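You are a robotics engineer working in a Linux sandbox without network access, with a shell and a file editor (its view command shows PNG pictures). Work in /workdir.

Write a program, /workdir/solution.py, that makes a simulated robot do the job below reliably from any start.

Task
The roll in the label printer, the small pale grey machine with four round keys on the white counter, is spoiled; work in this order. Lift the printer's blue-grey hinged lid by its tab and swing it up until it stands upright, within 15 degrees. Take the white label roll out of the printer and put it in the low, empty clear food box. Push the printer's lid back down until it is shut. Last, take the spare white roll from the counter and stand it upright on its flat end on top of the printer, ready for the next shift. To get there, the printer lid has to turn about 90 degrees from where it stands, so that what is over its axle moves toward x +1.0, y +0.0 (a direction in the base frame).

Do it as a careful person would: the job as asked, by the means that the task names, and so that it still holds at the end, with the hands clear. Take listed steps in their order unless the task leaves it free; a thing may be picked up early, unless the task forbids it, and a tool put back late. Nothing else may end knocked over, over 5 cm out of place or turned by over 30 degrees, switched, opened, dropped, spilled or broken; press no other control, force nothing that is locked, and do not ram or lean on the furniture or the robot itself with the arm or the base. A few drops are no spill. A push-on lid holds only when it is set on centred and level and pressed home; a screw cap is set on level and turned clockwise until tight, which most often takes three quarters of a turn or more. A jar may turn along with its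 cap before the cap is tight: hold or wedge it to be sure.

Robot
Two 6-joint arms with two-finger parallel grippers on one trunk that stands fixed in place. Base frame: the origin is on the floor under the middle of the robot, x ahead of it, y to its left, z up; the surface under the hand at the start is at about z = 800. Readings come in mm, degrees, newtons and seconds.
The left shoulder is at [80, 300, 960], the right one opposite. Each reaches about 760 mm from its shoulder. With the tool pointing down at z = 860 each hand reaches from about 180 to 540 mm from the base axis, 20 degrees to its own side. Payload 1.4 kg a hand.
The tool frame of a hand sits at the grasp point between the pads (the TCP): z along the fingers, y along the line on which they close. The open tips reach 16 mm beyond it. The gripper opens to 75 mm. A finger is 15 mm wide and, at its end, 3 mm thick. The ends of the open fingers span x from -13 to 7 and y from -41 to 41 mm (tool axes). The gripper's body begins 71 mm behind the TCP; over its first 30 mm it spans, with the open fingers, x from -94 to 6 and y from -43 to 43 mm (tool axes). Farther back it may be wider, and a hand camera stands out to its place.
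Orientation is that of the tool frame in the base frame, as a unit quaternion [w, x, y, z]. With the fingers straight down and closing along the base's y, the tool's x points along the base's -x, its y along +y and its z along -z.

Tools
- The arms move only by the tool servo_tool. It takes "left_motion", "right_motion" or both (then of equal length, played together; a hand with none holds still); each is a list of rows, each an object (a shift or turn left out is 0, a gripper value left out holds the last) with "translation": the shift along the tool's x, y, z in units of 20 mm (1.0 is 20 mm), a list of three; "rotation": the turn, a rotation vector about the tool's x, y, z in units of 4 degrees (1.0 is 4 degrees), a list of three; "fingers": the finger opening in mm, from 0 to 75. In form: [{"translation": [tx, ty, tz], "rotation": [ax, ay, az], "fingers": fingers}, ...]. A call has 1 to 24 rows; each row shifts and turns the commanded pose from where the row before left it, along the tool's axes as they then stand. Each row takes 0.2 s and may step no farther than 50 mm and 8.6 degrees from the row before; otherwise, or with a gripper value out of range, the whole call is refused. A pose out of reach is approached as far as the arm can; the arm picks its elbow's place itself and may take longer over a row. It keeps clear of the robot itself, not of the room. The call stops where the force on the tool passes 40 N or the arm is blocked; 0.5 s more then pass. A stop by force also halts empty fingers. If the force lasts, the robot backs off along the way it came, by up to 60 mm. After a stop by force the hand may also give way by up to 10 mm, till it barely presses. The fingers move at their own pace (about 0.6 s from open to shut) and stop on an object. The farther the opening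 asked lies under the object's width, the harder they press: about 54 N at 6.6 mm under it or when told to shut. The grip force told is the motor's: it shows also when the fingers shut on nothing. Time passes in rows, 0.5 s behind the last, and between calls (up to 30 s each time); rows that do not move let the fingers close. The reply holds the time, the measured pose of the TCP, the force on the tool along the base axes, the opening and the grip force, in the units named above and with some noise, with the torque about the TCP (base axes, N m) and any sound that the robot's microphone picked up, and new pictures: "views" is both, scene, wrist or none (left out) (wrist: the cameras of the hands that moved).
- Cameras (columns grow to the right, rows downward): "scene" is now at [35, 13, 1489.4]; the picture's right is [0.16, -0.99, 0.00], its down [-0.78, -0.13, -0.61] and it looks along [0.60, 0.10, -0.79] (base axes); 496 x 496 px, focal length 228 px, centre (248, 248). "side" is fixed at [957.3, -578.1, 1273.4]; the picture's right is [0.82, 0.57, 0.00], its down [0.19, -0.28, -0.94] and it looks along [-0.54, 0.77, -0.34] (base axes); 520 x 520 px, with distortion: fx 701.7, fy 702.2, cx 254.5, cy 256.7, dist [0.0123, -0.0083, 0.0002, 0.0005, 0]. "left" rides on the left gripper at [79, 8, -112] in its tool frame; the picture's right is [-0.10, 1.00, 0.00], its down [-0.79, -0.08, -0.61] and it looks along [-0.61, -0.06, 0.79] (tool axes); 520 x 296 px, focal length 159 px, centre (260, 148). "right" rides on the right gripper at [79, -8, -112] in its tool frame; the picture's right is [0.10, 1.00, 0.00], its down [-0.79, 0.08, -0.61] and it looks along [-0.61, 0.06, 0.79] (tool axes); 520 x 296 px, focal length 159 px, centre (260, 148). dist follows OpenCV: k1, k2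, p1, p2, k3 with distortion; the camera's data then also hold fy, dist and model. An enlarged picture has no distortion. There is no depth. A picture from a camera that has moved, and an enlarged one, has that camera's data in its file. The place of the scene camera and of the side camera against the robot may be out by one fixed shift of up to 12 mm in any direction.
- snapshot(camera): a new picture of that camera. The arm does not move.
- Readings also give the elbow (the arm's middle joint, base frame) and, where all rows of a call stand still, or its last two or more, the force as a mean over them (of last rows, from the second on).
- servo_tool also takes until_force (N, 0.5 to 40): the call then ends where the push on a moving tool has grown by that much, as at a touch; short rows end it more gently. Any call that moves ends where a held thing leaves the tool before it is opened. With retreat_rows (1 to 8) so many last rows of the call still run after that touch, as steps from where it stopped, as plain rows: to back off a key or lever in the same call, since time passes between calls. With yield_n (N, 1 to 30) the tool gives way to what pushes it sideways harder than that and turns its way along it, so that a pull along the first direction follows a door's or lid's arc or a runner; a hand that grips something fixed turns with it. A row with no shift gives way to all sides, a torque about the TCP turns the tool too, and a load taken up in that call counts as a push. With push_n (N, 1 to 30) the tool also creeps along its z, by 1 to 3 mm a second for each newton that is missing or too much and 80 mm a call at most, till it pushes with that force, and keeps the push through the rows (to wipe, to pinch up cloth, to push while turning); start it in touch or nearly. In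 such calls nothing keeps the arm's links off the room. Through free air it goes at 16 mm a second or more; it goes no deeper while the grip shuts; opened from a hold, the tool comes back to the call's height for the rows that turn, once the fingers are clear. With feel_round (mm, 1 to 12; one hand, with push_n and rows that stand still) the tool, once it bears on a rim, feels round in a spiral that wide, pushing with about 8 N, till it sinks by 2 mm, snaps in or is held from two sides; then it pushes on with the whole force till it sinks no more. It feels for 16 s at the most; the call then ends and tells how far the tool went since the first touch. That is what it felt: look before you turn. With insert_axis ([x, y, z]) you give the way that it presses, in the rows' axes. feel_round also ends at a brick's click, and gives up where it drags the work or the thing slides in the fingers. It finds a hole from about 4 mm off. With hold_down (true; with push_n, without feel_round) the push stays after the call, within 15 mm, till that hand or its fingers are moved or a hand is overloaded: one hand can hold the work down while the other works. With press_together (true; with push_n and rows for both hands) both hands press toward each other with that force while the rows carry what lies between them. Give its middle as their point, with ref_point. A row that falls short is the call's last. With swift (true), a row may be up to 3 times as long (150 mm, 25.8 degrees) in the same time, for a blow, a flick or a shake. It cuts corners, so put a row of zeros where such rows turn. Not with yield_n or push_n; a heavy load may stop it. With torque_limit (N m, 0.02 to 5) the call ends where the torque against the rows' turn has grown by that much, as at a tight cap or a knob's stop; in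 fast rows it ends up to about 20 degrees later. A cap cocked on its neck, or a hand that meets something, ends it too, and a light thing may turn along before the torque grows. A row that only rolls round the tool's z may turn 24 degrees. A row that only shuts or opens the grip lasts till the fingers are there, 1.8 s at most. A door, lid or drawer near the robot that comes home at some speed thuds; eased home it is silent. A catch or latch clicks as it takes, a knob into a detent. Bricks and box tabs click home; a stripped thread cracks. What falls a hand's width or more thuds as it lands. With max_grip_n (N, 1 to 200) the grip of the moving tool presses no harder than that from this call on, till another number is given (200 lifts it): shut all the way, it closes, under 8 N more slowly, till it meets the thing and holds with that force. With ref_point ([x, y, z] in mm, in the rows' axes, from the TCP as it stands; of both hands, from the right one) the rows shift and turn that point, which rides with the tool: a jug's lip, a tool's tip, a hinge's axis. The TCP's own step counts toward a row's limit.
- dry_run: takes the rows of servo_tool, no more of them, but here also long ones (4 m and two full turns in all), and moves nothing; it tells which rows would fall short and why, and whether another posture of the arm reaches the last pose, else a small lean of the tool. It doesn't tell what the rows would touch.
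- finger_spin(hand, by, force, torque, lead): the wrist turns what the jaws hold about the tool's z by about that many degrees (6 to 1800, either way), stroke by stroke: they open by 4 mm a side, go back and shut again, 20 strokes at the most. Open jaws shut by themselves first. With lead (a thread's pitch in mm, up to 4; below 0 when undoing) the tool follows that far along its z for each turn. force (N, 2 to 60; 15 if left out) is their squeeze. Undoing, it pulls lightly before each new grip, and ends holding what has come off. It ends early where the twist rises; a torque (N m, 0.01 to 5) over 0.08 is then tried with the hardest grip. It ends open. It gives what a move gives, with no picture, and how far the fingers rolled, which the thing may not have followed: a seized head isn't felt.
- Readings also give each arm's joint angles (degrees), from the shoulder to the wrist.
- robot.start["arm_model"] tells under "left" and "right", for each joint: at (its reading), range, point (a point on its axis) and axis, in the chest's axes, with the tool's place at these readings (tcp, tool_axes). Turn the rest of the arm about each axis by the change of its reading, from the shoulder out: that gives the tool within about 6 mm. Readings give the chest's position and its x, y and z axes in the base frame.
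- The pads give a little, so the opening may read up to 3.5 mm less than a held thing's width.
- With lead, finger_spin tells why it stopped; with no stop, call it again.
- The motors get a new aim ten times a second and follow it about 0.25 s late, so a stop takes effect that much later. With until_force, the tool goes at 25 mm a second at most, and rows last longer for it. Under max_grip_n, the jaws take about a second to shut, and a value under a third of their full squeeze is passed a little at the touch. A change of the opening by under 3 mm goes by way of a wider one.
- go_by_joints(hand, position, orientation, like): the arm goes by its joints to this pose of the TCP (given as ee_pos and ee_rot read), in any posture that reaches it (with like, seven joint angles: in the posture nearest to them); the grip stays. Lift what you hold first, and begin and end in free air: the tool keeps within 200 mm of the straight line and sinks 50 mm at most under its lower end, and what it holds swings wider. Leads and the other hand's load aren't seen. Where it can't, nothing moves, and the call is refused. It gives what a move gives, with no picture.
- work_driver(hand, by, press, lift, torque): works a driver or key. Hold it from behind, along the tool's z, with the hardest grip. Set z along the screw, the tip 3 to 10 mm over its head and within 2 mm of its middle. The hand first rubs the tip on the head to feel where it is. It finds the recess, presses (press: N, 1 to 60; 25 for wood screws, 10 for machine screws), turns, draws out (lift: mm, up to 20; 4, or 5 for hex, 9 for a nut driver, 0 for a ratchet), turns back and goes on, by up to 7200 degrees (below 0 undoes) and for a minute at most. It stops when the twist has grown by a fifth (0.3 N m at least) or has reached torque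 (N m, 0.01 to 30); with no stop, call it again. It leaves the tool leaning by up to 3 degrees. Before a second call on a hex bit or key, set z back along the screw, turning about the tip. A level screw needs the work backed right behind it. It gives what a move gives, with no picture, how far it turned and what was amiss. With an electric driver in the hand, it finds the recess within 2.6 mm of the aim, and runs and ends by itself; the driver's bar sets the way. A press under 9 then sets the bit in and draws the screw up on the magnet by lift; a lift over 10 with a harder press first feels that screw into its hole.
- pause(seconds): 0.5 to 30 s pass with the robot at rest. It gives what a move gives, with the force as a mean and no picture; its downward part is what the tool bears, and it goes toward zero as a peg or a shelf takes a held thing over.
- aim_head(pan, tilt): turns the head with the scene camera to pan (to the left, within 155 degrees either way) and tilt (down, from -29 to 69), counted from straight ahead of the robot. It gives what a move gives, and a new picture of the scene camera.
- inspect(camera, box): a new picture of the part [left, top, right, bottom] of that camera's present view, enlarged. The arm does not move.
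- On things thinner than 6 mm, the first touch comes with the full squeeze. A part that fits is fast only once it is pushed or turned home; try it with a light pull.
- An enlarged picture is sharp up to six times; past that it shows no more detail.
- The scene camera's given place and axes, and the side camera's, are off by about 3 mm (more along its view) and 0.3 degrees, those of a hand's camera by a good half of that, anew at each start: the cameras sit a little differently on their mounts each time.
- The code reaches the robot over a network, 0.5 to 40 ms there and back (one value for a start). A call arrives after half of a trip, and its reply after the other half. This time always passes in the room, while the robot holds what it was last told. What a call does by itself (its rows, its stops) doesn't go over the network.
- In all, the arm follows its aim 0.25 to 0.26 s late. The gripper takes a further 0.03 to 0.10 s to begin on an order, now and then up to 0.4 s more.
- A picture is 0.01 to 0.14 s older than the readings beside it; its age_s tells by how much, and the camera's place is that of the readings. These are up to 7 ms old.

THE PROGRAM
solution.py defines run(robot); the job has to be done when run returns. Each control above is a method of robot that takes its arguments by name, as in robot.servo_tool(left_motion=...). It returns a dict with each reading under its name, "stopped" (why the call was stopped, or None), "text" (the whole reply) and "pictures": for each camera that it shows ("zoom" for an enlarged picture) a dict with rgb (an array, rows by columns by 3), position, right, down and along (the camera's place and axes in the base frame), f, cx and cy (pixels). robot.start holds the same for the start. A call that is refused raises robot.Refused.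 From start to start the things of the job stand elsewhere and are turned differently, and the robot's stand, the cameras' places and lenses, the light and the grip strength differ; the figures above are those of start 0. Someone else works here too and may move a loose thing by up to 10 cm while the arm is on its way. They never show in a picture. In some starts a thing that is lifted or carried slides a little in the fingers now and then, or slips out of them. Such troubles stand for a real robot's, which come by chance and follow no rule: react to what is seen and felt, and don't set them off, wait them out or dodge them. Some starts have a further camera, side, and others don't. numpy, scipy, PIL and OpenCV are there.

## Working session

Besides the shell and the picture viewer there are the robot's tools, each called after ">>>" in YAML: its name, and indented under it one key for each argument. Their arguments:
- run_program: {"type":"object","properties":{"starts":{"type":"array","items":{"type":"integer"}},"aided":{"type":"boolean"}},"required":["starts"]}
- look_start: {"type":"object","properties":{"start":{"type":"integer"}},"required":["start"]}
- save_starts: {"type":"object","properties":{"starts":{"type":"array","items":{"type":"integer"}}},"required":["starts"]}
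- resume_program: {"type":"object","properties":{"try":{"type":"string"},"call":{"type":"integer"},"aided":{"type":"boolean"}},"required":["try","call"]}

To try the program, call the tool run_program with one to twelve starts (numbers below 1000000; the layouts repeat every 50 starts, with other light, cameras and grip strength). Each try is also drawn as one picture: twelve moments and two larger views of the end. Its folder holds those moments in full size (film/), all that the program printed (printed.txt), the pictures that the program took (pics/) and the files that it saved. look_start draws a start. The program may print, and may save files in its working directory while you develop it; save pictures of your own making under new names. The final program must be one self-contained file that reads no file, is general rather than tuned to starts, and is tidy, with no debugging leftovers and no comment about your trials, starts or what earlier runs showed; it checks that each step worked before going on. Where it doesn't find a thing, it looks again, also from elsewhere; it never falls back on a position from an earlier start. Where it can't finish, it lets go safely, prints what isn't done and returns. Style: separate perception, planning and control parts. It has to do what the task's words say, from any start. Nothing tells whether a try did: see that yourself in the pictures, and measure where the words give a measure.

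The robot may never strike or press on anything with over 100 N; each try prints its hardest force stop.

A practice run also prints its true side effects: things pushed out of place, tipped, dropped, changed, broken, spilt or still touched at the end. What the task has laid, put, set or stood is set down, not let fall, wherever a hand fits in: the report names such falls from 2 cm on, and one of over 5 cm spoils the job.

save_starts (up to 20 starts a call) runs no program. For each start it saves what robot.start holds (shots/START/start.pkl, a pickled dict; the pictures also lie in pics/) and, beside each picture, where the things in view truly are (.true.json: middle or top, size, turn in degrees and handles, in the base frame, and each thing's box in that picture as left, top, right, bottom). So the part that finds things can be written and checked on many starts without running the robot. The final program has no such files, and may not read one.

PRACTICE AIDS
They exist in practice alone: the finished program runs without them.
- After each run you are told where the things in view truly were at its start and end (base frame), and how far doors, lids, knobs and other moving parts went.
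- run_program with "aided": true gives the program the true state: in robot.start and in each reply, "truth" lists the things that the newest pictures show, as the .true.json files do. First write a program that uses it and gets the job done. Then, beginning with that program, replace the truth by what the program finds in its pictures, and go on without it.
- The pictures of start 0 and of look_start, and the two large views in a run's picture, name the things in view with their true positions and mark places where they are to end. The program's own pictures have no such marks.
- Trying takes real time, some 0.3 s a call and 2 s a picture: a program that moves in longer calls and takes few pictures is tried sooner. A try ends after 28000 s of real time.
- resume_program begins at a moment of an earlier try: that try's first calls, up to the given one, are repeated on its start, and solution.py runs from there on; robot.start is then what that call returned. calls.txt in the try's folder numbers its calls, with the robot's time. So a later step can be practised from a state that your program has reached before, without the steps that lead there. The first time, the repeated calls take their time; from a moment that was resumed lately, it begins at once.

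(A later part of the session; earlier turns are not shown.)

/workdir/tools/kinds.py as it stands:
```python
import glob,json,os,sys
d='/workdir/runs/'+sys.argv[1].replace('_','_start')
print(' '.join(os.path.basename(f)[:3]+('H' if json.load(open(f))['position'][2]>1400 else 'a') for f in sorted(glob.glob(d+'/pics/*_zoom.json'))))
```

>>> run_program:
  starts: [1066,1067,1068,1069,1070,1071,1072,1073,1074,1075,1076,1077]

```text
start 1066: the program ran to its end; ended at 381 s after 166 calls; force stops 0; side effects: none; picture: runs/031_start1066/film.png
truly, at the start (base frame, mm): printer lid middle [488.0, -49.0, 889.0], turned to -0.0 degrees (shut 0.0, open 105.0); sample box middle [501.0, 275.0, 830.0], turned 141.0 degrees; label roll middle [440.0, -270.0, 829.0], turned 18.0 degrees; label printer middle [425.0, -33.0, 842.0], turned -104.0 degrees; label printer plug middle [506.0, -207.0, 821.0], turned -90.0 degrees; label printer cord middle [492.0, -157.0, 837.0]; ink pad middle [600.0, -280.0, 808.0], turned -90.0 degrees; print key middle [353.0, -73.0, 887.0], slid to -0.0 (shut 0.0, open 2.0); rubber stamp middle [600.0, -140.0, 839.0], turned -90.0 degrees; biscuit price key middle [381.0, 36.0, 887.0], slid to -0.0 (shut 0.0, open 2.0); sweets price key middle [363.0, -36.0, 887.0], slid to -0.0 (shut 0.0, open 2.0); left counter drawer middle [520.0, 210.0, 645.0], slid to 0.0 (shut 0.0, open 380.0); shop scale tare button middle [696.0, 310.0, 864.0], slid to -0.0 (shut 0.0, open 2.0); rusk price key middle [372.0, 0.0, 887.0], slid to -0.0 (shut 0.0, open 2.0); old price card middle [697.0, -290.0, 800.0], turned -90.0 degrees; right counter drawer middle [520.0, -470.0, 645.0], slid to 0.0 (shut 0.0, open 380.0)
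truly, at the end (base frame, mm): printer lid middle [488.0, -49.0, 889.0], turned to -0.0 degrees (shut 0.0, open 105.0); label roll middle [497.0, 272.0, 831.0], turned 52.0 degrees; sample box middle [501.0, 275.0, 830.0], turned 141.0 degrees; label roll middle [490.0, -49.0, 919.0], turned 33.0 degrees; label printer middle [425.0, -33.0, 842.0], turned -104.0 degrees; microfibre cloth middle [521.0, -631.0, 803.0], its own corners [[355.0, -461.0, 803.0], [353.0, -785.0, 804.0], [676.0, -793.0, 803.0], [678.0, -470.0, 805.0]], 100% lying open; label printer plug middle [506.0, -207.0, 821.0], turned -90.0 degrees; print key middle [353.0, -73.0, 887.0], slid to -0.0 (shut 0.0, open 2.0); scan key middle [515.0, 710.0, 829.0], slid to -0.0 (shut 0.0, open 2.0); label printer cord middle [492.0, -157.0, 837.0]; ink pad middle [600.0, -280.0, 808.0], turned -90.0 degrees; price checker middle [530.0, 710.0, 814.0], turned -90.0 degrees; sweets price key middle [363.0, -36.0, 887.0], slid to -0.0 (shut 0.0, open 2.0)
truly, parts that move: printer lid turns from 0 (shut) to 105 (open) degrees: -0 at the start, -0 to 88.4 on the way, -0 at the end; print key slides from 0 (shut) to 2 (open) mm: -0 at the start, -0 to -0 on the way, -0 at the end; biscuit price key slides from 0 (shut) to 2 (open) mm: -0 at the start, -0 to -0 on the way, -0 at the end; sweets price key slides from 0 (shut) to 2 (open) mm: -0 at the start, -0 to -0 on the way, -0 at the end; left counter drawer slides from 0 (shut) to 380 (open) mm: 0 at the start, 0 to 0 on the way, 0 at the end; shop scale tare button slides from 0 (shut) to 2 (open) mm: -0 at the start, -0 to -0 on the way, -0 at the end; rusk price key slides from 0 (shut) to 2 (open) mm: -0 at the start, -0 to -0 on the way, -0 at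 the end; right counter drawer slides from 0 (shut) to 380 (open) mm: 0 at the start, 0 to 0 on the way, 0 at the end
Done.

start 1067: the program ran to its end; ended at 474 s after 220 calls; force stops 0; side effects: none; picture: runs/031_start1067/film.png
truly, at the start (base frame, mm): printer lid middle [645.0, -54.0, 889.0], turned to -0.0 degrees (shut 0.0, open 105.0); sample box middle [560.0, 289.0, 830.0], turned 164.0 degrees; label roll middle [461.0, -340.0, 829.0], turned 128.0 degrees; label printer middle [581.0, -50.0, 842.0], turned -94.0 degrees; print key middle [518.0, -103.0, 887.0], slid to -0.0 (shut 0.0, open 2.0); sweets price key middle [520.0, -65.0, 887.0], slid to -0.0 (shut 0.0, open 2.0); rusk price key middle [522.0, -28.0, 887.0], slid to -0.0 (shut 0.0, open 2.0); rubber stamp middle [700.0, -290.0, 839.0], turned -90.0 degrees; biscuit price key middle [525.0, 10.0, 887.0], slid to -0.0 (shut 0.0, open 2.0); ink pad middle [700.0, -430.0, 808.0], turned -90.0 degrees; scan key middle [615.0, 560.0, 829.0], slid to -0.0 (shut 0.0, open 2.0); price checker middle [630.0, 560.0, 814.0], turned -90.0 degrees; empty roll core middle [775.0, -245.0, 808.0], turned -150.0 degrees; left counter drawer middle [620.0, 60.0, 645.0], slid to 0.0 (shut 0.0, open 380.0); label printer cord middle [788.0, -188.0, 812.0]; shop scale tare button middle [796.0, 160.0, 864.0], slid to -0.0 (shut 0.0, open 2.0)
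truly, at the end (base frame, mm): printer lid middle [645.0, -54.0, 889.0], turned to -0.0 degrees (shut 0.0, open 105.0); label roll middle [544.0, 287.0, 831.0], turned 66.0 degrees; sample box middle [560.0, 287.0, 830.0], turned 164.0 degrees; label roll middle [645.0, -51.0, 919.0], turned 145.0 degrees; label printer middle [581.0, -50.0, 842.0], turned -94.0 degrees; scan key middle [615.0, 560.0, 829.0], slid to -0.0 (shut 0.0, open 2.0); price checker middle [630.0, 560.0, 814.0], turned -90.0 degrees
truly, parts that move: printer lid turns from 0 (shut) to 105 (open) degrees: -0 at the start, -0 to 90.5 on the way, -0 at the end; print key slides from 0 (shut) to 2 (open) mm: -0 at the start, -0 to -0 on the way, -0 at the end; sweets price key slides from 0 (shut) to 2 (open) mm: -0 at the start, -0 to -0 on the way, -0 at the end; rusk price key slides from 0 (shut) to 2 (open) mm: -0 at the start, -0 to -0 on the way, -0 at the end; biscuit price key slides from 0 (shut) to 2 (open) mm: -0 at the start, -0 to -0 on the way, -0 at the end; scan key slides from 0 (shut) to 2 (open) mm: -0 at the start, -0 to -0 on the way, -0 at the end; left counter drawer slides from 0 (shut) to 380 (open) mm: 0 at the start, 0 to 0 on the way, 0 at the end; shop scale tare button slides from 0 (shut) to 2 (open) mm: -0 at the start, -0 to -0 on the way, -0 at the end
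Looking again: the spare roll is not where it was.
Done.

start 1068: the program ran to its end; ended at 414 s after 186 calls; force stops 0; side effects: none; picture: runs/031_start1068/film.png
truly, at the start (base frame, mm): printer lid middle [554.0, 17.0, 889.0], turned to -0.0 degrees (shut 0.0, open 105.0); sample box middle [550.0, 309.0, 830.0], turned -122.0 degrees; label roll middle [563.0, -131.0, 829.0], turned 45.0 degrees; label printer middle [490.0, 23.0, 842.0], turned -96.0 degrees; biscuit price key middle [436.0, 85.0, 887.0], slid to -0.0 (shut 0.0, open 2.0); ink pad middle [650.0, -280.0, 808.0], turned -90.0 degrees; rusk price key middle [432.0, 48.0, 887.0], slid to -0.0 (shut 0.0, open 2.0); print key middle [425.0, -27.0, 887.0], slid to -0.0 (shut 0.0, open 2.0); sweets price key middle [428.0, 11.0, 887.0], slid to -0.0 (shut 0.0, open 2.0); rubber stamp middle [650.0, -140.0, 839.0], turned -90.0 degrees; left counter drawer middle [570.0, 210.0, 645.0], slid to 0.0 (shut 0.0, open 380.0); right counter drawer middle [570.0, -470.0, 645.0], slid to 0.0 (shut 0.0, open 380.0); shop scale tare button middle [746.0, 310.0, 864.0], slid to -0.0 (shut 0.0, open 2.0); old price card middle [747.0, -290.0, 800.0], turned -90.0 degrees; microfibre cloth middle [571.0, -631.0, 803.0], its own corners [[405.0, -461.0, 803.0], [403.0, -785.0, 804.0], [726.0, -793.0, 803.0], [728.0, -470.0, 805.0]], 100% lying open; empty roll core middle [725.0, -95.0, 808.0], turned 16.0 degrees
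truly, at the end (base frame, mm): printer lid middle [554.0, 17.0, 889.0], turned to -0.0 degrees (shut 0.0, open 105.0); label roll middle [551.0, 315.0, 831.0], turned -88.0 degrees; sample box middle [550.0, 309.0, 830.0], turned -122.0 degrees; label roll middle [553.0, 20.0, 919.0], turned 13.0 degrees; label printer middle [490.0, 23.0, 842.0], turned -96.0 degrees; microfibre cloth middle [571.0, -631.0, 803.0], its own corners [[405.0, -461.0, 803.0], [403.0, -785.0, 804.0], [726.0, -793.0, 803.0], [728.0, -470.0, 805.0]], 100% lying open; biscuit price key middle [436.0, 85.0, 887.0], slid to -0.0 (shut 0.0, open 2.0)
truly, parts that move: printer lid turns from 0 (shut) to 105 (open) degrees: -0 at the start, -0 to 89.9 on the way, -0 at the end; biscuit price key slides from 0 (shut) to 2 (open) mm: -0 at the start, -0 to -0 on the way, -0 at the end; rusk price key slides from 0 (shut) to 2 (open) mm: -0 at the start, -0 to -0 on the way, -0 at the end; print key slides from 0 (shut) to 2 (open) mm: -0 at the start, -0 to -0 on the way, -0 at the end; sweets price key slides from 0 (shut) to 2 (open) mm: -0 at the start, -0 to -0 on the way, -0 at the end; left counter drawer slides from 0 (shut) to 380 (open) mm: 0 at the start, 0 to 0 on the way, 0 at the end; right counter drawer slides from 0 (shut) to 380 (open) mm: 0 at the start, 0 to 0 on the way, 0 at the end; shop scale tare button slides from 0 (shut) to 2 (open) mm: -0 at the start, -0 to -0 on the way, -0 at the end
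Done.

start 1069: the program ran to its end; ended at 380 s after 175 calls; force stops 0; side effects: none; picture: runs/031_start1069/film.png
truly, at the start (base frame, mm): printer lid middle [562.0, -77.0, 889.0], turned to -0.0 degrees (shut 0.0, open 105.0); sample box middle [496.0, 258.0, 830.0], turned -91.0 degrees; label roll middle [499.0, -253.0, 829.0], turned 80.0 degrees; label printer middle [521.0, -26.0, 843.0], turned -141.0 degrees; label printer plug middle [573.0, -192.0, 821.0], turned -92.0 degrees; label printer cord middle [597.0, -164.0, 813.0]; biscuit price key middle [528.0, 55.0, 887.0], slid to -0.0 (shut 0.0, open 2.0); rusk price key middle [498.0, 32.0, 887.0], slid to -0.0 (shut 0.0, open 2.0); print key middle [440.0, -15.0, 887.0], slid to -0.0 (shut 0.0, open 2.0); sweets price key middle [469.0, 8.0, 887.0], slid to -0.0 (shut 0.0, open 2.0); rubber stamp middle [700.0, -290.0, 839.0], turned -90.0 degrees; ink pad middle [700.0, -430.0, 808.0], turned -90.0 degrees; scan key middle [615.0, 560.0, 829.0], slid to -0.0 (shut 0.0, open 2.0); price checker middle [630.0, 560.0, 814.0], turned -90.0 degrees; empty roll core middle [775.0, -245.0, 808.0], turned -150.0 degrees; left counter drawer middle [620.0, 60.0, 645.0], slid to 0.0 (shut 0.0, open 380.0)
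truly, at the end (base frame, mm): printer lid middle [562.0, -76.0, 889.0], turned to -0.0 degrees (shut 0.0, open 105.0); label roll middle [491.0, 259.0, 831.0], turned -9.0 degrees; sample box middle [496.0, 258.0, 830.0], turned -91.0 degrees; label roll middle [564.0, -72.0, 920.0], turned 85.0 degrees; label printer middle [521.0, -26.0, 843.0], turned -141.0 degrees; scan key middle [615.0, 560.0, 829.0], slid to -0.0 (shut 0.0, open 2.0); price checker middle [630.0, 560.0, 814.0], turned -90.0 degrees
truly, parts that move: printer lid turns from 0 (shut) to 105 (open) degrees: -0 at the start, -0 to 91.4 on the way, -0 at the end; biscuit price key slides from 0 (shut) to 2 (open) mm: -0 at the start, -0 to -0 on the way, -0 at the end; rusk price key slides from 0 (shut) to 2 (open) mm: -0 at the start, -0 to -0 on the way, -0 at the end; print key slides from 0 (shut) to 2 (open) mm: -0 at the start, -0 to -0 on the way, -0 at the end; sweets price key slides from 0 (shut) to 2 (open) mm: -0 at the start, -0 to -0 on the way, -0 at the end; scan key slides from 0 (shut) to 2 (open) mm: -0 at the start, -0 to -0 on the way, -0 at the end; left counter drawer slides from 0 (shut) to 380 (open) mm: 0 at the start, 0 to 0 on the way, 0 at the end; shop scale tare button slides from 0 (shut) to 2 (open) mm: -0 at the start, -0 to -0 on the way, -0 at the end
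Done.

start 1070: the program ran to its end; ended at 335 s after 152 calls; force stops 0; side effects: none; picture: runs/031_start1070/film.png
truly, at the start (base frame, mm): printer lid middle [493.0, -34.0, 889.0], turned to -0.0 degrees (shut 0.0, open 105.0); sample box middle [461.0, 364.0, 830.0], turned -59.0 degrees; label roll middle [419.0, -300.0, 829.0], turned 162.0 degrees; label printer middle [430.0, -22.0, 842.0], turned -101.0 degrees; ink pad middle [600.0, -330.0, 808.0], turned -90.0 degrees; rubber stamp middle [600.0, -190.0, 839.0], turned -90.0 degrees; print key middle [360.0, -65.0, 887.0], slid to -0.0 (shut 0.0, open 2.0); biscuit price key middle [383.0, 45.0, 887.0], slid to -0.0 (shut 0.0, open 2.0); sweets price key middle [368.0, -28.0, 887.0], slid to -0.0 (shut 0.0, open 2.0); rusk price key middle [375.0, 9.0, 887.0], slid to -0.0 (shut 0.0, open 2.0); shop scale tare button middle [696.0, 260.0, 864.0], slid to -0.0 (shut 0.0, open 2.0); left counter drawer middle [520.0, 160.0, 645.0], slid to 0.0 (shut 0.0, open 380.0); old price card middle [697.0, -340.0, 800.0], turned -90.0 degrees; empty roll core middle [674.0, -145.0, 808.0], turned 41.0 degrees; label printer cord middle [647.0, -101.0, 814.0]; right counter drawer middle [520.0, -520.0, 645.0], slid to 0.0 (shut 0.0, open 380.0)
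truly, at the end (base frame, mm): printer lid middle [493.0, -34.0, 889.0], turned to -0.0 degrees (shut 0.0, open 105.0); label roll middle [459.0, 363.0, 831.0], turned 29.0 degrees; sample box middle [461.0, 364.0, 830.0], turned -59.0 degrees; label roll middle [495.0, -32.0, 919.0], turned -167.0 degrees; label printer middle [430.0, -22.0, 842.0], turned -101.0 degrees; scan key middle [515.0, 660.0, 829.0], slid to -0.0 (shut 0.0, open 2.0); price checker middle [530.0, 660.0, 814.0], turned -90.0 degrees; ink pad middle [600.0, -330.0, 808.0], turned -90.0 degrees; microfibre cloth middle [521.0, -681.0, 803.0], its own corners [[355.0, -511.0, 803.0], [353.0, -835.0, 804.0], [676.0, -843.0, 803.0], [678.0, -520.0, 805.0]], 100% lying open; print key middle [360.0, -65.0, 887.0], slid to -0.0 (shut 0.0, open 2.0); biscuit price key middle [383.0, 45.0, 887.0], slid to -0.0 (shut 0.0, open 2.0)
truly, parts that move: printer lid turns from 0 (shut) to 105 (open) degrees: -0 at the start, -0 to 89 on the way, -0 at the end; print key slides from 0 (shut) to 2 (open) mm: -0 at the start, -0 to -0 on the way, -0 at the end; biscuit price key slides from 0 (shut) to 2 (open) mm: -0 at the start, -0 to -0 on the way, -0 at the end; sweets price key slides from 0 (shut) to 2 (open) mm: -0 at the start, -0 to -0 on the way, -0 at the end; rusk price key slides from 0 (shut) to 2 (open) mm: -0 at the start, -0 to -0 on the way, -0 at the end; shop scale tare button slides from 0 (shut) to 2 (open) mm: -0 at the start, -0 to -0 on the way, -0 at the end; left counter drawer slides from 0 (shut) to 380 (open) mm: 0 at the start, 0 to 0 on the way, 0 at the end; right counter drawer slides from 0 (shut) to 380 (open) mm: 0 at the start, 0 to 0 on the way, 0 at the end
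Done.

start 1071: the program ran to its end; ended at 419 s after 190 calls; force stops 0; side effects: none; picture: runs/031_start1071/film.png
truly, at the start (base frame, mm): printer lid middle [557.0, 30.0, 889.0], turned to -0.0 degrees (shut 0.0, open 105.0); sample box middle [407.0, 271.0, 830.0], turned 158.0 degrees; label roll middle [466.0, -128.0, 829.0], turned -4.0 degrees; label printer middle [493.0, 24.0, 842.0], turned -85.0 degrees; ink pad middle [600.0, -330.0, 808.0], turned -90.0 degrees; biscuit price key middle [428.0, 74.0, 887.0], slid to -0.0 (shut 0.0, open 2.0); rubber stamp middle [600.0, -190.0, 839.0], turned -90.0 degrees; print key middle [438.0, -38.0, 887.0], slid to -0.0 (shut 0.0, open 2.0); rusk price key middle [432.0, 37.0, 887.0], slid to -0.0 (shut 0.0, open 2.0); sweets price key middle [435.0, 0.0, 887.0], slid to -0.0 (shut 0.0, open 2.0); shop scale tare button middle [696.0, 260.0, 864.0], slid to -0.0 (shut 0.0, open 2.0); left counter drawer middle [520.0, 160.0, 645.0], slid to 0.0 (shut 0.0, open 380.0); old price card middle [697.0, -340.0, 800.0], turned -90.0 degrees; empty roll core middle [675.0, -145.0, 808.0], turned -150.0 degrees; right counter drawer middle [520.0, -520.0, 645.0], slid to 0.0 (shut 0.0, open 380.0); label printer cord middle [706.0, -94.0, 813.0]
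truly, at the end (base frame, mm): printer lid middle [557.0, 30.0, 889.0], turned to -0.0 degrees (shut 0.0, open 105.0); label roll middle [406.0, 271.0, 831.0], turned -108.0 degrees; sample box middle [407.0, 271.0, 830.0], turned 158.0 degrees; label roll middle [556.0, 26.0, 919.0], turned -42.0 degrees; label printer middle [493.0, 24.0, 842.0], turned -85.0 degrees; scan key middle [515.0, 660.0, 829.0], slid to -0.0 (shut 0.0, open 2.0); price checker middle [530.0, 660.0, 814.0], turned -90.0 degrees; microfibre cloth middle [521.0, -681.0, 803.0], its own corners [[355.0, -511.0, 803.0], [353.0, -835.0, 804.0], [676.0, -843.0, 803.0], [678.0, -520.0, 805.0]], 100% lying open; ink pad middle [600.0, -330.0, 808.0], turned -90.0 degrees; biscuit price key middle [428.0, 74.0, 887.0], slid to -0.0 (shut 0.0, open 2.0)
truly, parts that move: printer lid turns from 0 (shut) to 105 (open) degrees: -0 at the start, -0 to 92.3 on the way, -0 at the end; biscuit price key slides from 0 (shut) to 2 (open) mm: -0 at the start, -0 to -0 on the way, -0 at the end; print key slides from 0 (shut) to 2 (open) mm: -0 at the start, -0 to -0 on the way, -0 at the end; rusk price key slides from 0 (shut) to 2 (open) mm: -0 at the start, -0 to -0 on the way, -0 at the end; sweets price key slides from 0 (shut) to 2 (open) mm: -0 at the start, -0 to -0 on the way, -0 at the end; shop scale tare button slides from 0 (shut) to 2 (open) mm: -0 at the start, -0 to -0 on the way, -0 at the end; left counter drawer slides from 0 (shut) to 380 (open) mm: 0 at the start, 0 to 0 on the way, 0 at the end; right counter drawer slides from 0 (shut) to 380 (open) mm: 0 at the start, 0 to 0 on the way, 0 at the end
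Done.

start 1072: the program ran to its end; ended at 393 s after 171 calls; force stops 0; side effects: none; picture: runs/031_start1072/film.png
truly, at the start (base frame, mm): printer lid middle [592.0, 143.0, 889.0], turned to -0.0 degrees (shut 0.0, open 105.0); sample box middle [537.0, 383.0, 830.0], turned -6.0 degrees; label roll middle [417.0, -189.0, 829.0], turned -80.0 degrees; label printer middle [535.0, 112.0, 842.0], turned -62.0 degrees; biscuit price key middle [456.0, 134.0, 887.0], slid to -0.0 (shut 0.0, open 2.0); rusk price key middle [474.0, 101.0, 887.0], slid to -0.0 (shut 0.0, open 2.0); ink pad middle [650.0, -330.0, 808.0], turned -90.0 degrees; sweets price key middle [491.0, 68.0, 887.0], slid to -0.0 (shut 0.0, open 2.0); rubber stamp middle [650.0, -190.0, 839.0], turned -90.0 degrees; print key middle [509.0, 34.0, 887.0], slid to -0.0 (shut 0.0, open 2.0); left counter drawer middle [570.0, 160.0, 645.0], slid to 0.0 (shut 0.0, open 380.0); shop scale tare button middle [746.0, 260.0, 864.0], slid to -0.0 (shut 0.0, open 2.0); old price card middle [747.0, -340.0, 800.0], turned -90.0 degrees; right counter drawer middle [570.0, -520.0, 645.0], slid to 0.0 (shut 0.0, open 380.0); empty roll core middle [725.0, -145.0, 808.0], turned -150.0 degrees; scan key middle [565.0, 660.0, 829.0], slid to -0.0 (shut 0.0, open 2.0)
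truly, at the end (base frame, mm): printer lid middle [592.0, 143.0, 889.0], turned to -0.0 degrees (shut 0.0, open 105.0); label roll middle [530.0, 383.0, 831.0], turned 76.0 degrees; sample box middle [537.0, 383.0, 830.0], turned -6.0 degrees; label roll middle [593.0, 140.0, 919.0], turned -36.0 degrees; label printer middle [535.0, 112.0, 842.0], turned -62.0 degrees; biscuit price key middle [456.0, 134.0, 887.0], slid to -0.0 (shut 0.0, open 2.0); scan key middle [565.0, 660.0, 829.0], slid to -0.0 (shut 0.0, open 2.0); rusk price key middle [474.0, 101.0, 887.0], slid to -0.0 (shut 0.0, open 2.0); price checker middle [580.0, 660.0, 814.0], turned -90.0 degrees
truly, parts that move: printer lid turns from 0 (shut) to 105 (open) degrees: -0 at the start, -0 to 93.9 on the way, -0 at the end; biscuit price key slides from 0 (shut) to 2 (open) mm: -0 at the start, -0 to -0 on the way, -0 at the end; rusk price key slides from 0 (shut) to 2 (open) mm: -0 at the start, -0 to -0 on the way, -0 at the end; sweets price key slides from 0 (shut) to 2 (open) mm: -0 at the start, -0 to -0 on the way, -0 at the end; print key slides from 0 (shut) to 2 (open) mm: -0 at the start, -0 to -0 on the way, -0 at the end; left counter drawer slides from 0 (shut) to 380 (open) mm: 0 at the start, 0 to 0 on the way, 0 at the end; shop scale tare button slides from 0 (shut) to 2 (open) mm: -0 at the start, -0 to -0 on the way, -0 at the end; right counter drawer slides from 0 (shut) to 380 (open) mm: 0 at the start, 0 to 0 on the way, 0 at the end
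Done.

start 1073: the program ran to its end; ended at 367 s after 170 calls; force stops 0; side effects: none; picture: runs/031_start1073/film.png
truly, at the start (base frame, mm): printer lid middle [569.0, -38.0, 889.0], turned to -0.0 degrees (shut 0.0, open 105.0); sample box middle [535.0, 307.0, 830.0], turned -158.0 degrees; label roll middle [487.0, -187.0, 829.0], turned 85.0 degrees; label printer middle [513.0, -7.0, 842.0], turned -119.0 degrees; biscuit price key middle [489.0, 71.0, 887.0], slid to -0.0 (shut 0.0, open 2.0); ink pad middle [650.0, -330.0, 808.0], turned -90.0 degrees; rusk price key middle [470.0, 39.0, 887.0], slid to -0.0 (shut 0.0, open 2.0); print key middle [434.0, -27.0, 887.0], slid to -0.0 (shut 0.0, open 2.0); rubber stamp middle [650.0, -190.0, 839.0], turned -90.0 degrees; sweets price key middle [452.0, 6.0, 887.0], slid to -0.0 (shut 0.0, open 2.0); left counter drawer middle [570.0, 160.0, 645.0], slid to 0.0 (shut 0.0, open 380.0); shop scale tare button middle [746.0, 260.0, 864.0], slid to -0.0 (shut 0.0, open 2.0); old price card middle [747.0, -340.0, 800.0], turned -90.0 degrees; label printer cord middle [692.0, -104.0, 814.0]; right counter drawer middle [570.0, -520.0, 645.0], slid to 0.0 (shut 0.0, open 380.0); empty roll core middle [725.0, -145.0, 808.0], turned -150.0 degrees
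truly, at the end (base frame, mm): printer lid middle [569.0, -38.0, 889.0], turned to -0.0 degrees (shut 0.0, open 105.0); label roll middle [529.0, 310.0, 831.0], turned 123.0 degrees; sample box middle [535.0, 308.0, 830.0], turned -157.0 degrees; label roll middle [571.0, -33.0, 919.0], turned 98.0 degrees; label printer middle [513.0, -7.0, 842.0], turned -119.0 degrees; scan key middle [565.0, 660.0, 829.0], slid to -0.0 (shut 0.0, open 2.0); price checker middle [580.0, 660.0, 814.0], turned -90.0 degrees
truly, parts that move: printer lid turns from 0 (shut) to 105 (open) degrees: -0 at the start, -0 to 89.8 on the way, -0 at the end; biscuit price key slides from 0 (shut) to 2 (open) mm: -0 at the start, -0 to -0 on the way, -0 at the end; rusk price key slides from 0 (shut) to 2 (open) mm: -0 at the start, -0 to -0 on the way, -0 at the end; print key slides from 0 (shut) to 2 (open) mm: -0 at the start, -0 to -0 on the way, -0 at the end; sweets price key slides from 0 (shut) to 2 (open) mm: -0 at the start, -0 to -0 on the way, -0 at the end; left counter drawer slides from 0 (shut) to 380 (open) mm: 0 at the start, 0 to 0 on the way, 0 at the end; shop scale tare button slides from 0 (shut) to 2 (open) mm: -0 at the start, -0 to -0 on the way, -0 at the end; right counter drawer slides from 0 (shut) to 380 (open) mm: 0 at the start, 0 to 0 on the way, 0 at the end
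Done.

start 1074: the program ran to its end; ended at 413 s after 183 calls; force stops 0; side effects: none; picture: runs/031_start1074/film.png
truly, at the start (base frame, mm): printer lid middle [497.0, 101.0, 889.0], turned to -0.0 degrees (shut 0.0, open 105.0); sample box middle [456.0, 305.0, 830.0], turned 172.0 degrees; label roll middle [468.0, -286.0, 829.0], turned -168.0 degrees; label printer middle [461.0, 48.0, 842.0], turned -34.0 degrees; ink pad middle [600.0, -330.0, 808.0], turned -90.0 degrees; rubber stamp middle [600.0, -190.0, 839.0], turned -90.0 degrees; biscuit price key middle [381.0, 30.0, 887.0], slid to -0.0 (shut 0.0, open 2.0); print key middle [474.0, -33.0, 887.0], slid to -0.0 (shut 0.0, open 2.0); sweets price key middle [443.0, -12.0, 887.0], slid to -0.0 (shut 0.0, open 2.0); rusk price key middle [412.0, 9.0, 887.0], slid to -0.0 (shut 0.0, open 2.0); shop scale tare button middle [696.0, 260.0, 864.0], slid to -0.0 (shut 0.0, open 2.0); left counter drawer middle [520.0, 160.0, 645.0], slid to 0.0 (shut 0.0, open 380.0); old price card middle [697.0, -340.0, 800.0], turned -90.0 degrees; empty roll core middle [675.0, -145.0, 808.0], turned -150.0 degrees; right counter drawer middle [520.0, -520.0, 645.0], slid to 0.0 (shut 0.0, open 380.0); scan key middle [515.0, 660.0, 829.0], slid to -0.0 (shut 0.0, open 2.0)
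truly, at the end (base frame, mm): printer lid middle [497.0, 101.0, 889.0], turned to -0.0 degrees (shut 0.0, open 105.0); label roll middle [454.0, 305.0, 831.0], turned -107.0 degrees; sample box middle [456.0, 305.0, 830.0], turned 171.0 degrees; label roll middle [497.0, 99.0, 919.0], turned -132.0 degrees; label printer middle [461.0, 48.0, 842.0], turned -34.0 degrees; scan key middle [515.0, 660.0, 829.0], slid to -0.0 (shut 0.0, open 2.0); price checker middle [530.0, 660.0, 814.0], turned -90.0 degrees; ink pad middle [600.0, -330.0, 808.0], turned -90.0 degrees; microfibre cloth middle [521.0, -681.0, 803.0], its own corners [[355.0, -511.0, 803.0], [353.0, -835.0, 804.0], [676.0, -843.0, 803.0], [678.0, -520.0, 805.0]], 100% lying open
truly, parts that move: printer lid turns from 0 (shut) to 105 (open) degrees: -0 at the start, -0 to 92 on the way, -0 at the end; biscuit price key slides from 0 (shut) to 2 (open) mm: -0 at the start, -0 to -0 on the way, -0 at the end; print key slides from 0 (shut) to 2 (open) mm: -0 at the start, -0 to -0 on the way, -0 at the end; sweets price key slides from 0 (shut) to 2 (open) mm: -0 at the start, -0 to -0 on the way, -0 at the end; rusk price key slides from 0 (shut) to 2 (open) mm: -0 at the start, -0 to -0 on the way, -0 at the end; shop scale tare button slides from 0 (shut) to 2 (open) mm: -0 at the start, -0 to -0 on the way, -0 at the end; left counter drawer slides from 0 (shut) to 380 (open) mm: 0 at the start, 0 to 0 on the way, 0 at the end; right counter drawer slides from 0 (shut) to 380 (open) mm: 0 at the start, 0 to 0 on the way, 0 at the end
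Done.

start 1075: the program ran to its end; ended at 432 s after 195 calls; force stops 0; side effects: none; picture: runs/031_start1075/film.png
truly, at the start (base frame, mm): printer lid middle [582.0, 17.0, 889.0], turned to -0.0 degrees (shut 0.0, open 105.0); sample box middle [472.0, 355.0, 830.0], turned 81.0 degrees; label roll middle [511.0, -247.0, 829.0], turned -48.0 degrees; label printer middle [518.0, 20.0, 842.0], turned -93.0 degrees; biscuit price key middle [461.0, 79.0, 887.0], slid to -0.0 (shut 0.0, open 2.0); ink pad middle [650.0, -280.0, 808.0], turned -90.0 degrees; rusk price key middle [459.0, 41.0, 887.0], slid to -0.0 (shut 0.0, open 2.0); print key middle [455.0, -34.0, 887.0], slid to -0.0 (shut 0.0, open 2.0); sweets price key middle [457.0, 4.0, 887.0], slid to -0.0 (shut 0.0, open 2.0); rubber stamp middle [650.0, -140.0, 839.0], turned -90.0 degrees; left counter drawer middle [570.0, 210.0, 645.0], slid to 0.0 (shut 0.0, open 380.0); right counter drawer middle [570.0, -470.0, 645.0], slid to 0.0 (shut 0.0, open 380.0); shop scale tare button middle [746.0, 310.0, 864.0], slid to -0.0 (shut 0.0, open 2.0); old price card middle [747.0, -290.0, 800.0], turned -90.0 degrees; microfibre cloth middle [571.0, -631.0, 803.0], its own corners [[405.0, -461.0, 803.0], [403.0, -785.0, 804.0], [726.0, -793.0, 803.0], [728.0, -470.0, 805.0]], 100% lying open; empty roll core middle [725.0, -95.0, 808.0], turned 179.0 degrees
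truly, at the end (base frame, mm): printer lid middle [582.0, 17.0, 889.0], turned to -0.0 degrees (shut 0.0, open 105.0); label roll middle [478.0, 358.0, 831.0], turned 169.0 degrees; sample box middle [472.0, 355.0, 830.0], turned 81.0 degrees; label roll middle [581.0, 18.0, 919.0], turned 11.0 degrees; label printer middle [518.0, 20.0, 842.0], turned -93.0 degrees; microfibre cloth middle [571.0, -631.0, 803.0], its own corners [[405.0, -461.0, 803.0], [403.0, -785.0, 804.0], [726.0, -793.0, 803.0], [728.0, -470.0, 805.0]], 100% lying open; biscuit price key middle [461.0, 79.0, 887.0], slid to -0.0 (shut 0.0, open 2.0)
truly, parts that move: printer lid turns from 0 (shut) to 105 (open) degrees: -0 at the start, -0 to 91.7 on the way, -0 at the end; biscuit price key slides from 0 (shut) to 2 (open) mm: -0 at the start, -0 to -0 on the way, -0 at the end; rusk price key slides from 0 (shut) to 2 (open) mm: -0 at the start, -0 to -0 on the way, -0 at the end; print key slides from 0 (shut) to 2 (open) mm: -0 at the start, -0 to -0 on the way, -0 at the end; sweets price key slides from 0 (shut) to 2 (open) mm: -0 at the start, -0 to -0 on the way, -0 at the end; left counter drawer slides from 0 (shut) to 380 (open) mm: 0 at the start, 0 to 0 on the way, 0 at the end; right counter drawer slides from 0 (shut) to 380 (open) mm: 0 at the start, 0 to 0 on the way, 0 at the end; shop scale tare button slides from 0 (shut) to 2 (open) mm: -0 at the start, -0 to -0 on the way, -0 at the end
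Done.

start 1076: the program ran to its end; ended at 379 s after 168 calls; force stops 0; side effects: none; picture: runs/031_start1076/film.png
truly, at the start (base frame, mm): printer lid middle [571.0, 31.0, 889.0], turned to -0.0 degrees (shut 0.0, open 105.0); sample box middle [584.0, 318.0, 830.0], turned 121.0 degrees; label roll middle [477.0, -181.0, 829.0], turned 153.0 degrees; label printer middle [510.0, 51.0, 842.0], turned -108.0 degrees; biscuit price key middle [471.0, 123.0, 887.0], slid to -0.0 (shut 0.0, open 2.0); rusk price key middle [460.0, 88.0, 887.0], slid to -0.0 (shut 0.0, open 2.0); ink pad middle [650.0, -280.0, 808.0], turned -90.0 degrees; sweets price key middle [448.0, 52.0, 887.0], slid to -0.0 (shut 0.0, open 2.0); print key middle [436.0, 16.0, 887.0], slid to -0.0 (shut 0.0, open 2.0); rubber stamp middle [650.0, -140.0, 839.0], turned -90.0 degrees; left counter drawer middle [570.0, 210.0, 645.0], slid to 0.0 (shut 0.0, open 380.0); right counter drawer middle [570.0, -470.0, 645.0], slid to 0.0 (shut 0.0, open 380.0); shop scale tare button middle [746.0, 310.0, 864.0], slid to -0.0 (shut 0.0, open 2.0); old price card middle [747.0, -290.0, 800.0], turned -90.0 degrees; empty roll core middle [710.0, -132.0, 808.0], turned 93.0 degrees; microfibre cloth middle [571.0, -631.0, 803.0], its own corners [[405.0, -461.0, 803.0], [403.0, -785.0, 804.0], [726.0, -793.0, 803.0], [728.0, -470.0, 805.0]], 100% lying open
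truly, at the end (base frame, mm): printer lid middle [571.0, 31.0, 889.0], turned to -0.0 degrees (shut 0.0, open 105.0); label roll middle [587.0, 320.0, 831.0], turned -148.0 degrees; sample box middle [584.0, 318.0, 830.0], turned 121.0 degrees; label roll middle [569.0, 28.0, 919.0], turned 162.0 degrees; label printer middle [510.0, 51.0, 842.0], turned -108.0 degrees; biscuit price key middle [471.0, 123.0, 887.0], slid to -0.0 (shut 0.0, open 2.0); microfibre cloth middle [571.0, -631.0, 803.0], its own corners [[405.0, -461.0, 803.0], [403.0, -785.0, 804.0], [726.0, -793.0, 803.0], [728.0, -470.0, 805.0]], 100% lying open; rusk price key middle [460.0, 88.0, 887.0], slid to -0.0 (shut 0.0, open 2.0); scan key middle [565.0, 710.0, 829.0], slid to -0.0 (shut 0.0, open 2.0)
truly, parts that move: printer lid turns from 0 (shut) to 105 (open) degrees: -0 at the start, -0 to 90.3 on the way, -0 at the end; biscuit price key slides from 0 (shut) to 2 (open) mm: -0 at the start, -0 to -0 on the way, -0 at the end; rusk price key slides from 0 (shut) to 2 (open) mm: -0 at the start, -0 to -0 on the way, -0 at the end; sweets price key slides from 0 (shut) to 2 (open) mm: -0 at the start, -0 to -0 on the way, -0 at the end; print key slides from 0 (shut) to 2 (open) mm: -0 at the start, -0 to -0 on the way, -0 at the end; left counter drawer slides from 0 (shut) to 380 (open) mm: 0 at the start, 0 to 0 on the way, 0 at the end; right counter drawer slides from 0 (shut) to 380 (open) mm: 0 at the start, 0 to 0 on the way, 0 at the end; shop scale tare button slides from 0 (shut) to 2 (open) mm: -0 at the start, -0 to -0 on the way, -0 at the end
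Done.

start 1077: the program ran to its end; ended at 276 s after 113 calls; force stops 0; side effects: none; picture: runs/031_start1077/film.png
truly, at the start (base frame, mm): printer lid middle [604.0, 93.0, 889.0], turned to -0.0 degrees (shut 0.0, open 105.0); sample box middle [487.0, 309.0, 830.0], turned 129.0 degrees; label roll middle [576.0, -205.0, 829.0], turned 174.0 degrees; label printer middle [545.0, 67.0, 842.0], turned -67.0 degrees; biscuit price key middle [468.0, 95.0, 887.0], slid to -0.0 (shut 0.0, open 2.0); rusk price key middle [482.0, 61.0, 887.0], slid to -0.0 (shut 0.0, open 2.0); sweets price key middle [497.0, 26.0, 887.0], slid to -0.0 (shut 0.0, open 2.0); ink pad middle [700.0, -330.0, 808.0], turned -90.0 degrees; print key middle [512.0, -8.0, 887.0], slid to -0.0 (shut 0.0, open 2.0); rubber stamp middle [700.0, -190.0, 839.0], turned -90.0 degrees; left counter drawer middle [620.0, 160.0, 645.0], slid to 0.0 (shut 0.0, open 380.0); right counter drawer middle [620.0, -520.0, 645.0], slid to 0.0 (shut 0.0, open 380.0); shop scale tare button middle [796.0, 260.0, 864.0], slid to -0.0 (shut 0.0, open 2.0); old price card middle [797.0, -340.0, 800.0], turned -90.0 degrees; empty roll core middle [775.0, -145.0, 808.0], turned -150.0 degrees; scan key middle [615.0, 660.0, 829.0], slid to -0.0 (shut 0.0, open 2.0)
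truly, at the end (base frame, mm): printer lid middle [604.0, 93.0, 889.0], turned to -0.0 degrees (shut 0.0, open 105.0); sample box middle [487.0, 309.0, 830.0], turned 129.0 degrees; label roll middle [576.0, -205.0, 829.0], turned 174.0 degrees; label printer middle [545.0, 67.0, 842.0], turned -67.0 degrees; biscuit price key middle [468.0, 95.0, 887.0], slid to -0.0 (shut 0.0, open 2.0)
truly, parts that move: printer lid turns from 0 (shut) to 105 (open) degrees: -0 at the start, -0 to 79.7 on the way, -0 at the end; biscuit price key slides from 0 (shut) to 2 (open) mm: -0 at the start, -0 to -0 on the way, -0 at the end; rusk price key slides from 0 (shut) to 2 (open) mm: -0 at the start, -0 to -0 on the way, -0 at the end; sweets price key slides from 0 (shut) to 2 (open) mm: -0 at the start, -0 to -0 on the way, -0 at the end; print key slides from 0 (shut) to 2 (open) mm: -0 at the start, -0 to -0 on the way, -0 at the end; left counter drawer slides from 0 (shut) to 380 (open) mm: 0 at the start, 0 to 0 on the way, 0 at the end; right counter drawer slides from 0 (shut) to 380 (open) mm: 0 at the start, 0 to 0 on the way, 0 at the end; shop scale tare button slides from 0 (shut) to 2 (open) mm: -0 at the start, -0 to -0 on the way, -0 at the end
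Stopped: several tries have failed. Not done: opening the lid; putting the old roll in the box; shutting the lid; leaving the printer in its place; standing the spare roll on the printer.
```

```bash
cd /workdir; python3 tools/kinds.py 031_1077; tr '\n' ';' < runs/031_start1077/calls.txt | sed 's/ s servo_tool//g'; ls runs/031_start1077/film
```

```text
007H 008H 009H 010H 012H 016a 020a 024a 031a 035a 039a 043H 048a 051H 068H 073a 075H 095H 100a 102H 118H 123a 125H 140H
1 1.4;2 2.7;3 6.7;4 11.0;5 12.1 s aim_head;6 12.2 s inspect;7 14.1 s inspect;8 15.0 s inspect;9 18.1 s inspect;10 19.8 s inspect;11 24.8;12 25.7;13 25.7 s inspect;14 29.7;15 30.6;16 30.6 s inspect;17 36.4;18 37.3;19 37.3 s inspect;20 42.8;21 48.4;22 49.9;23 50.8;24 50.8 s inspect;25 54.7;26 55.6;27 55.6 s inspect;28 61.5;29 62.4;30 62.4 s inspect;31 68.4;32 69.3;33 69.3 s inspect;34 84.2;35 84.9;36 85.8;37 85.9 s inspect;38 89.8;39 89.8 s inspect;40 91.5;41 92.9;42 93.8;43 94.7;44 95.6;45 99.1;46 104.4;47 105.1;48 106.2;49 107.8;50 109.7;51 119.8;52 121.7;53 121.7 s inspect;54 133.8;55 134.7;56 135.6;57 135.7 s inspect;58 139.7;59 139.7 s inspect;60 141.4;61 142.7;62 143.6;63 144.7;64 145.6;65 146.7;66 147.6;67 151.3;68 156.7;69 157.8;70 158.7;71 160.2;72 162.1;73 172.6;74 174.8;75 174.8 s inspect;76 187.7;77 188.6;78 189.5;79 189.5 s inspect;80 193.6;81 193.6 s inspect;82 195.4;83 196.5;84 197.4;85 198.3;86 199.2;87 202.7;88 208.0;89 209.1;90 210.6;91 212.5;92 223.3;93 225.2;94 225.2 s inspect;95 238.1;96 239.1;97 240.0;98 240.0 s inspect;99 243.6;100 243.6 s inspect;101 245.4;102 246.6;103 247.5;104 248.4;105 249.3;106 253.0;107 258.3;108 259.4;109 260.9;110 262.8;111 274.0;112 276.1;113 276.1 s inspect;00_0s.png
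01_18s.png
02_31s.png
03_48s.png
04_68s.png
05_90s.png
06_120s.png
07_141s.png
08_173s.png
09_209s.png
10_238s.png
11_276s.png
```

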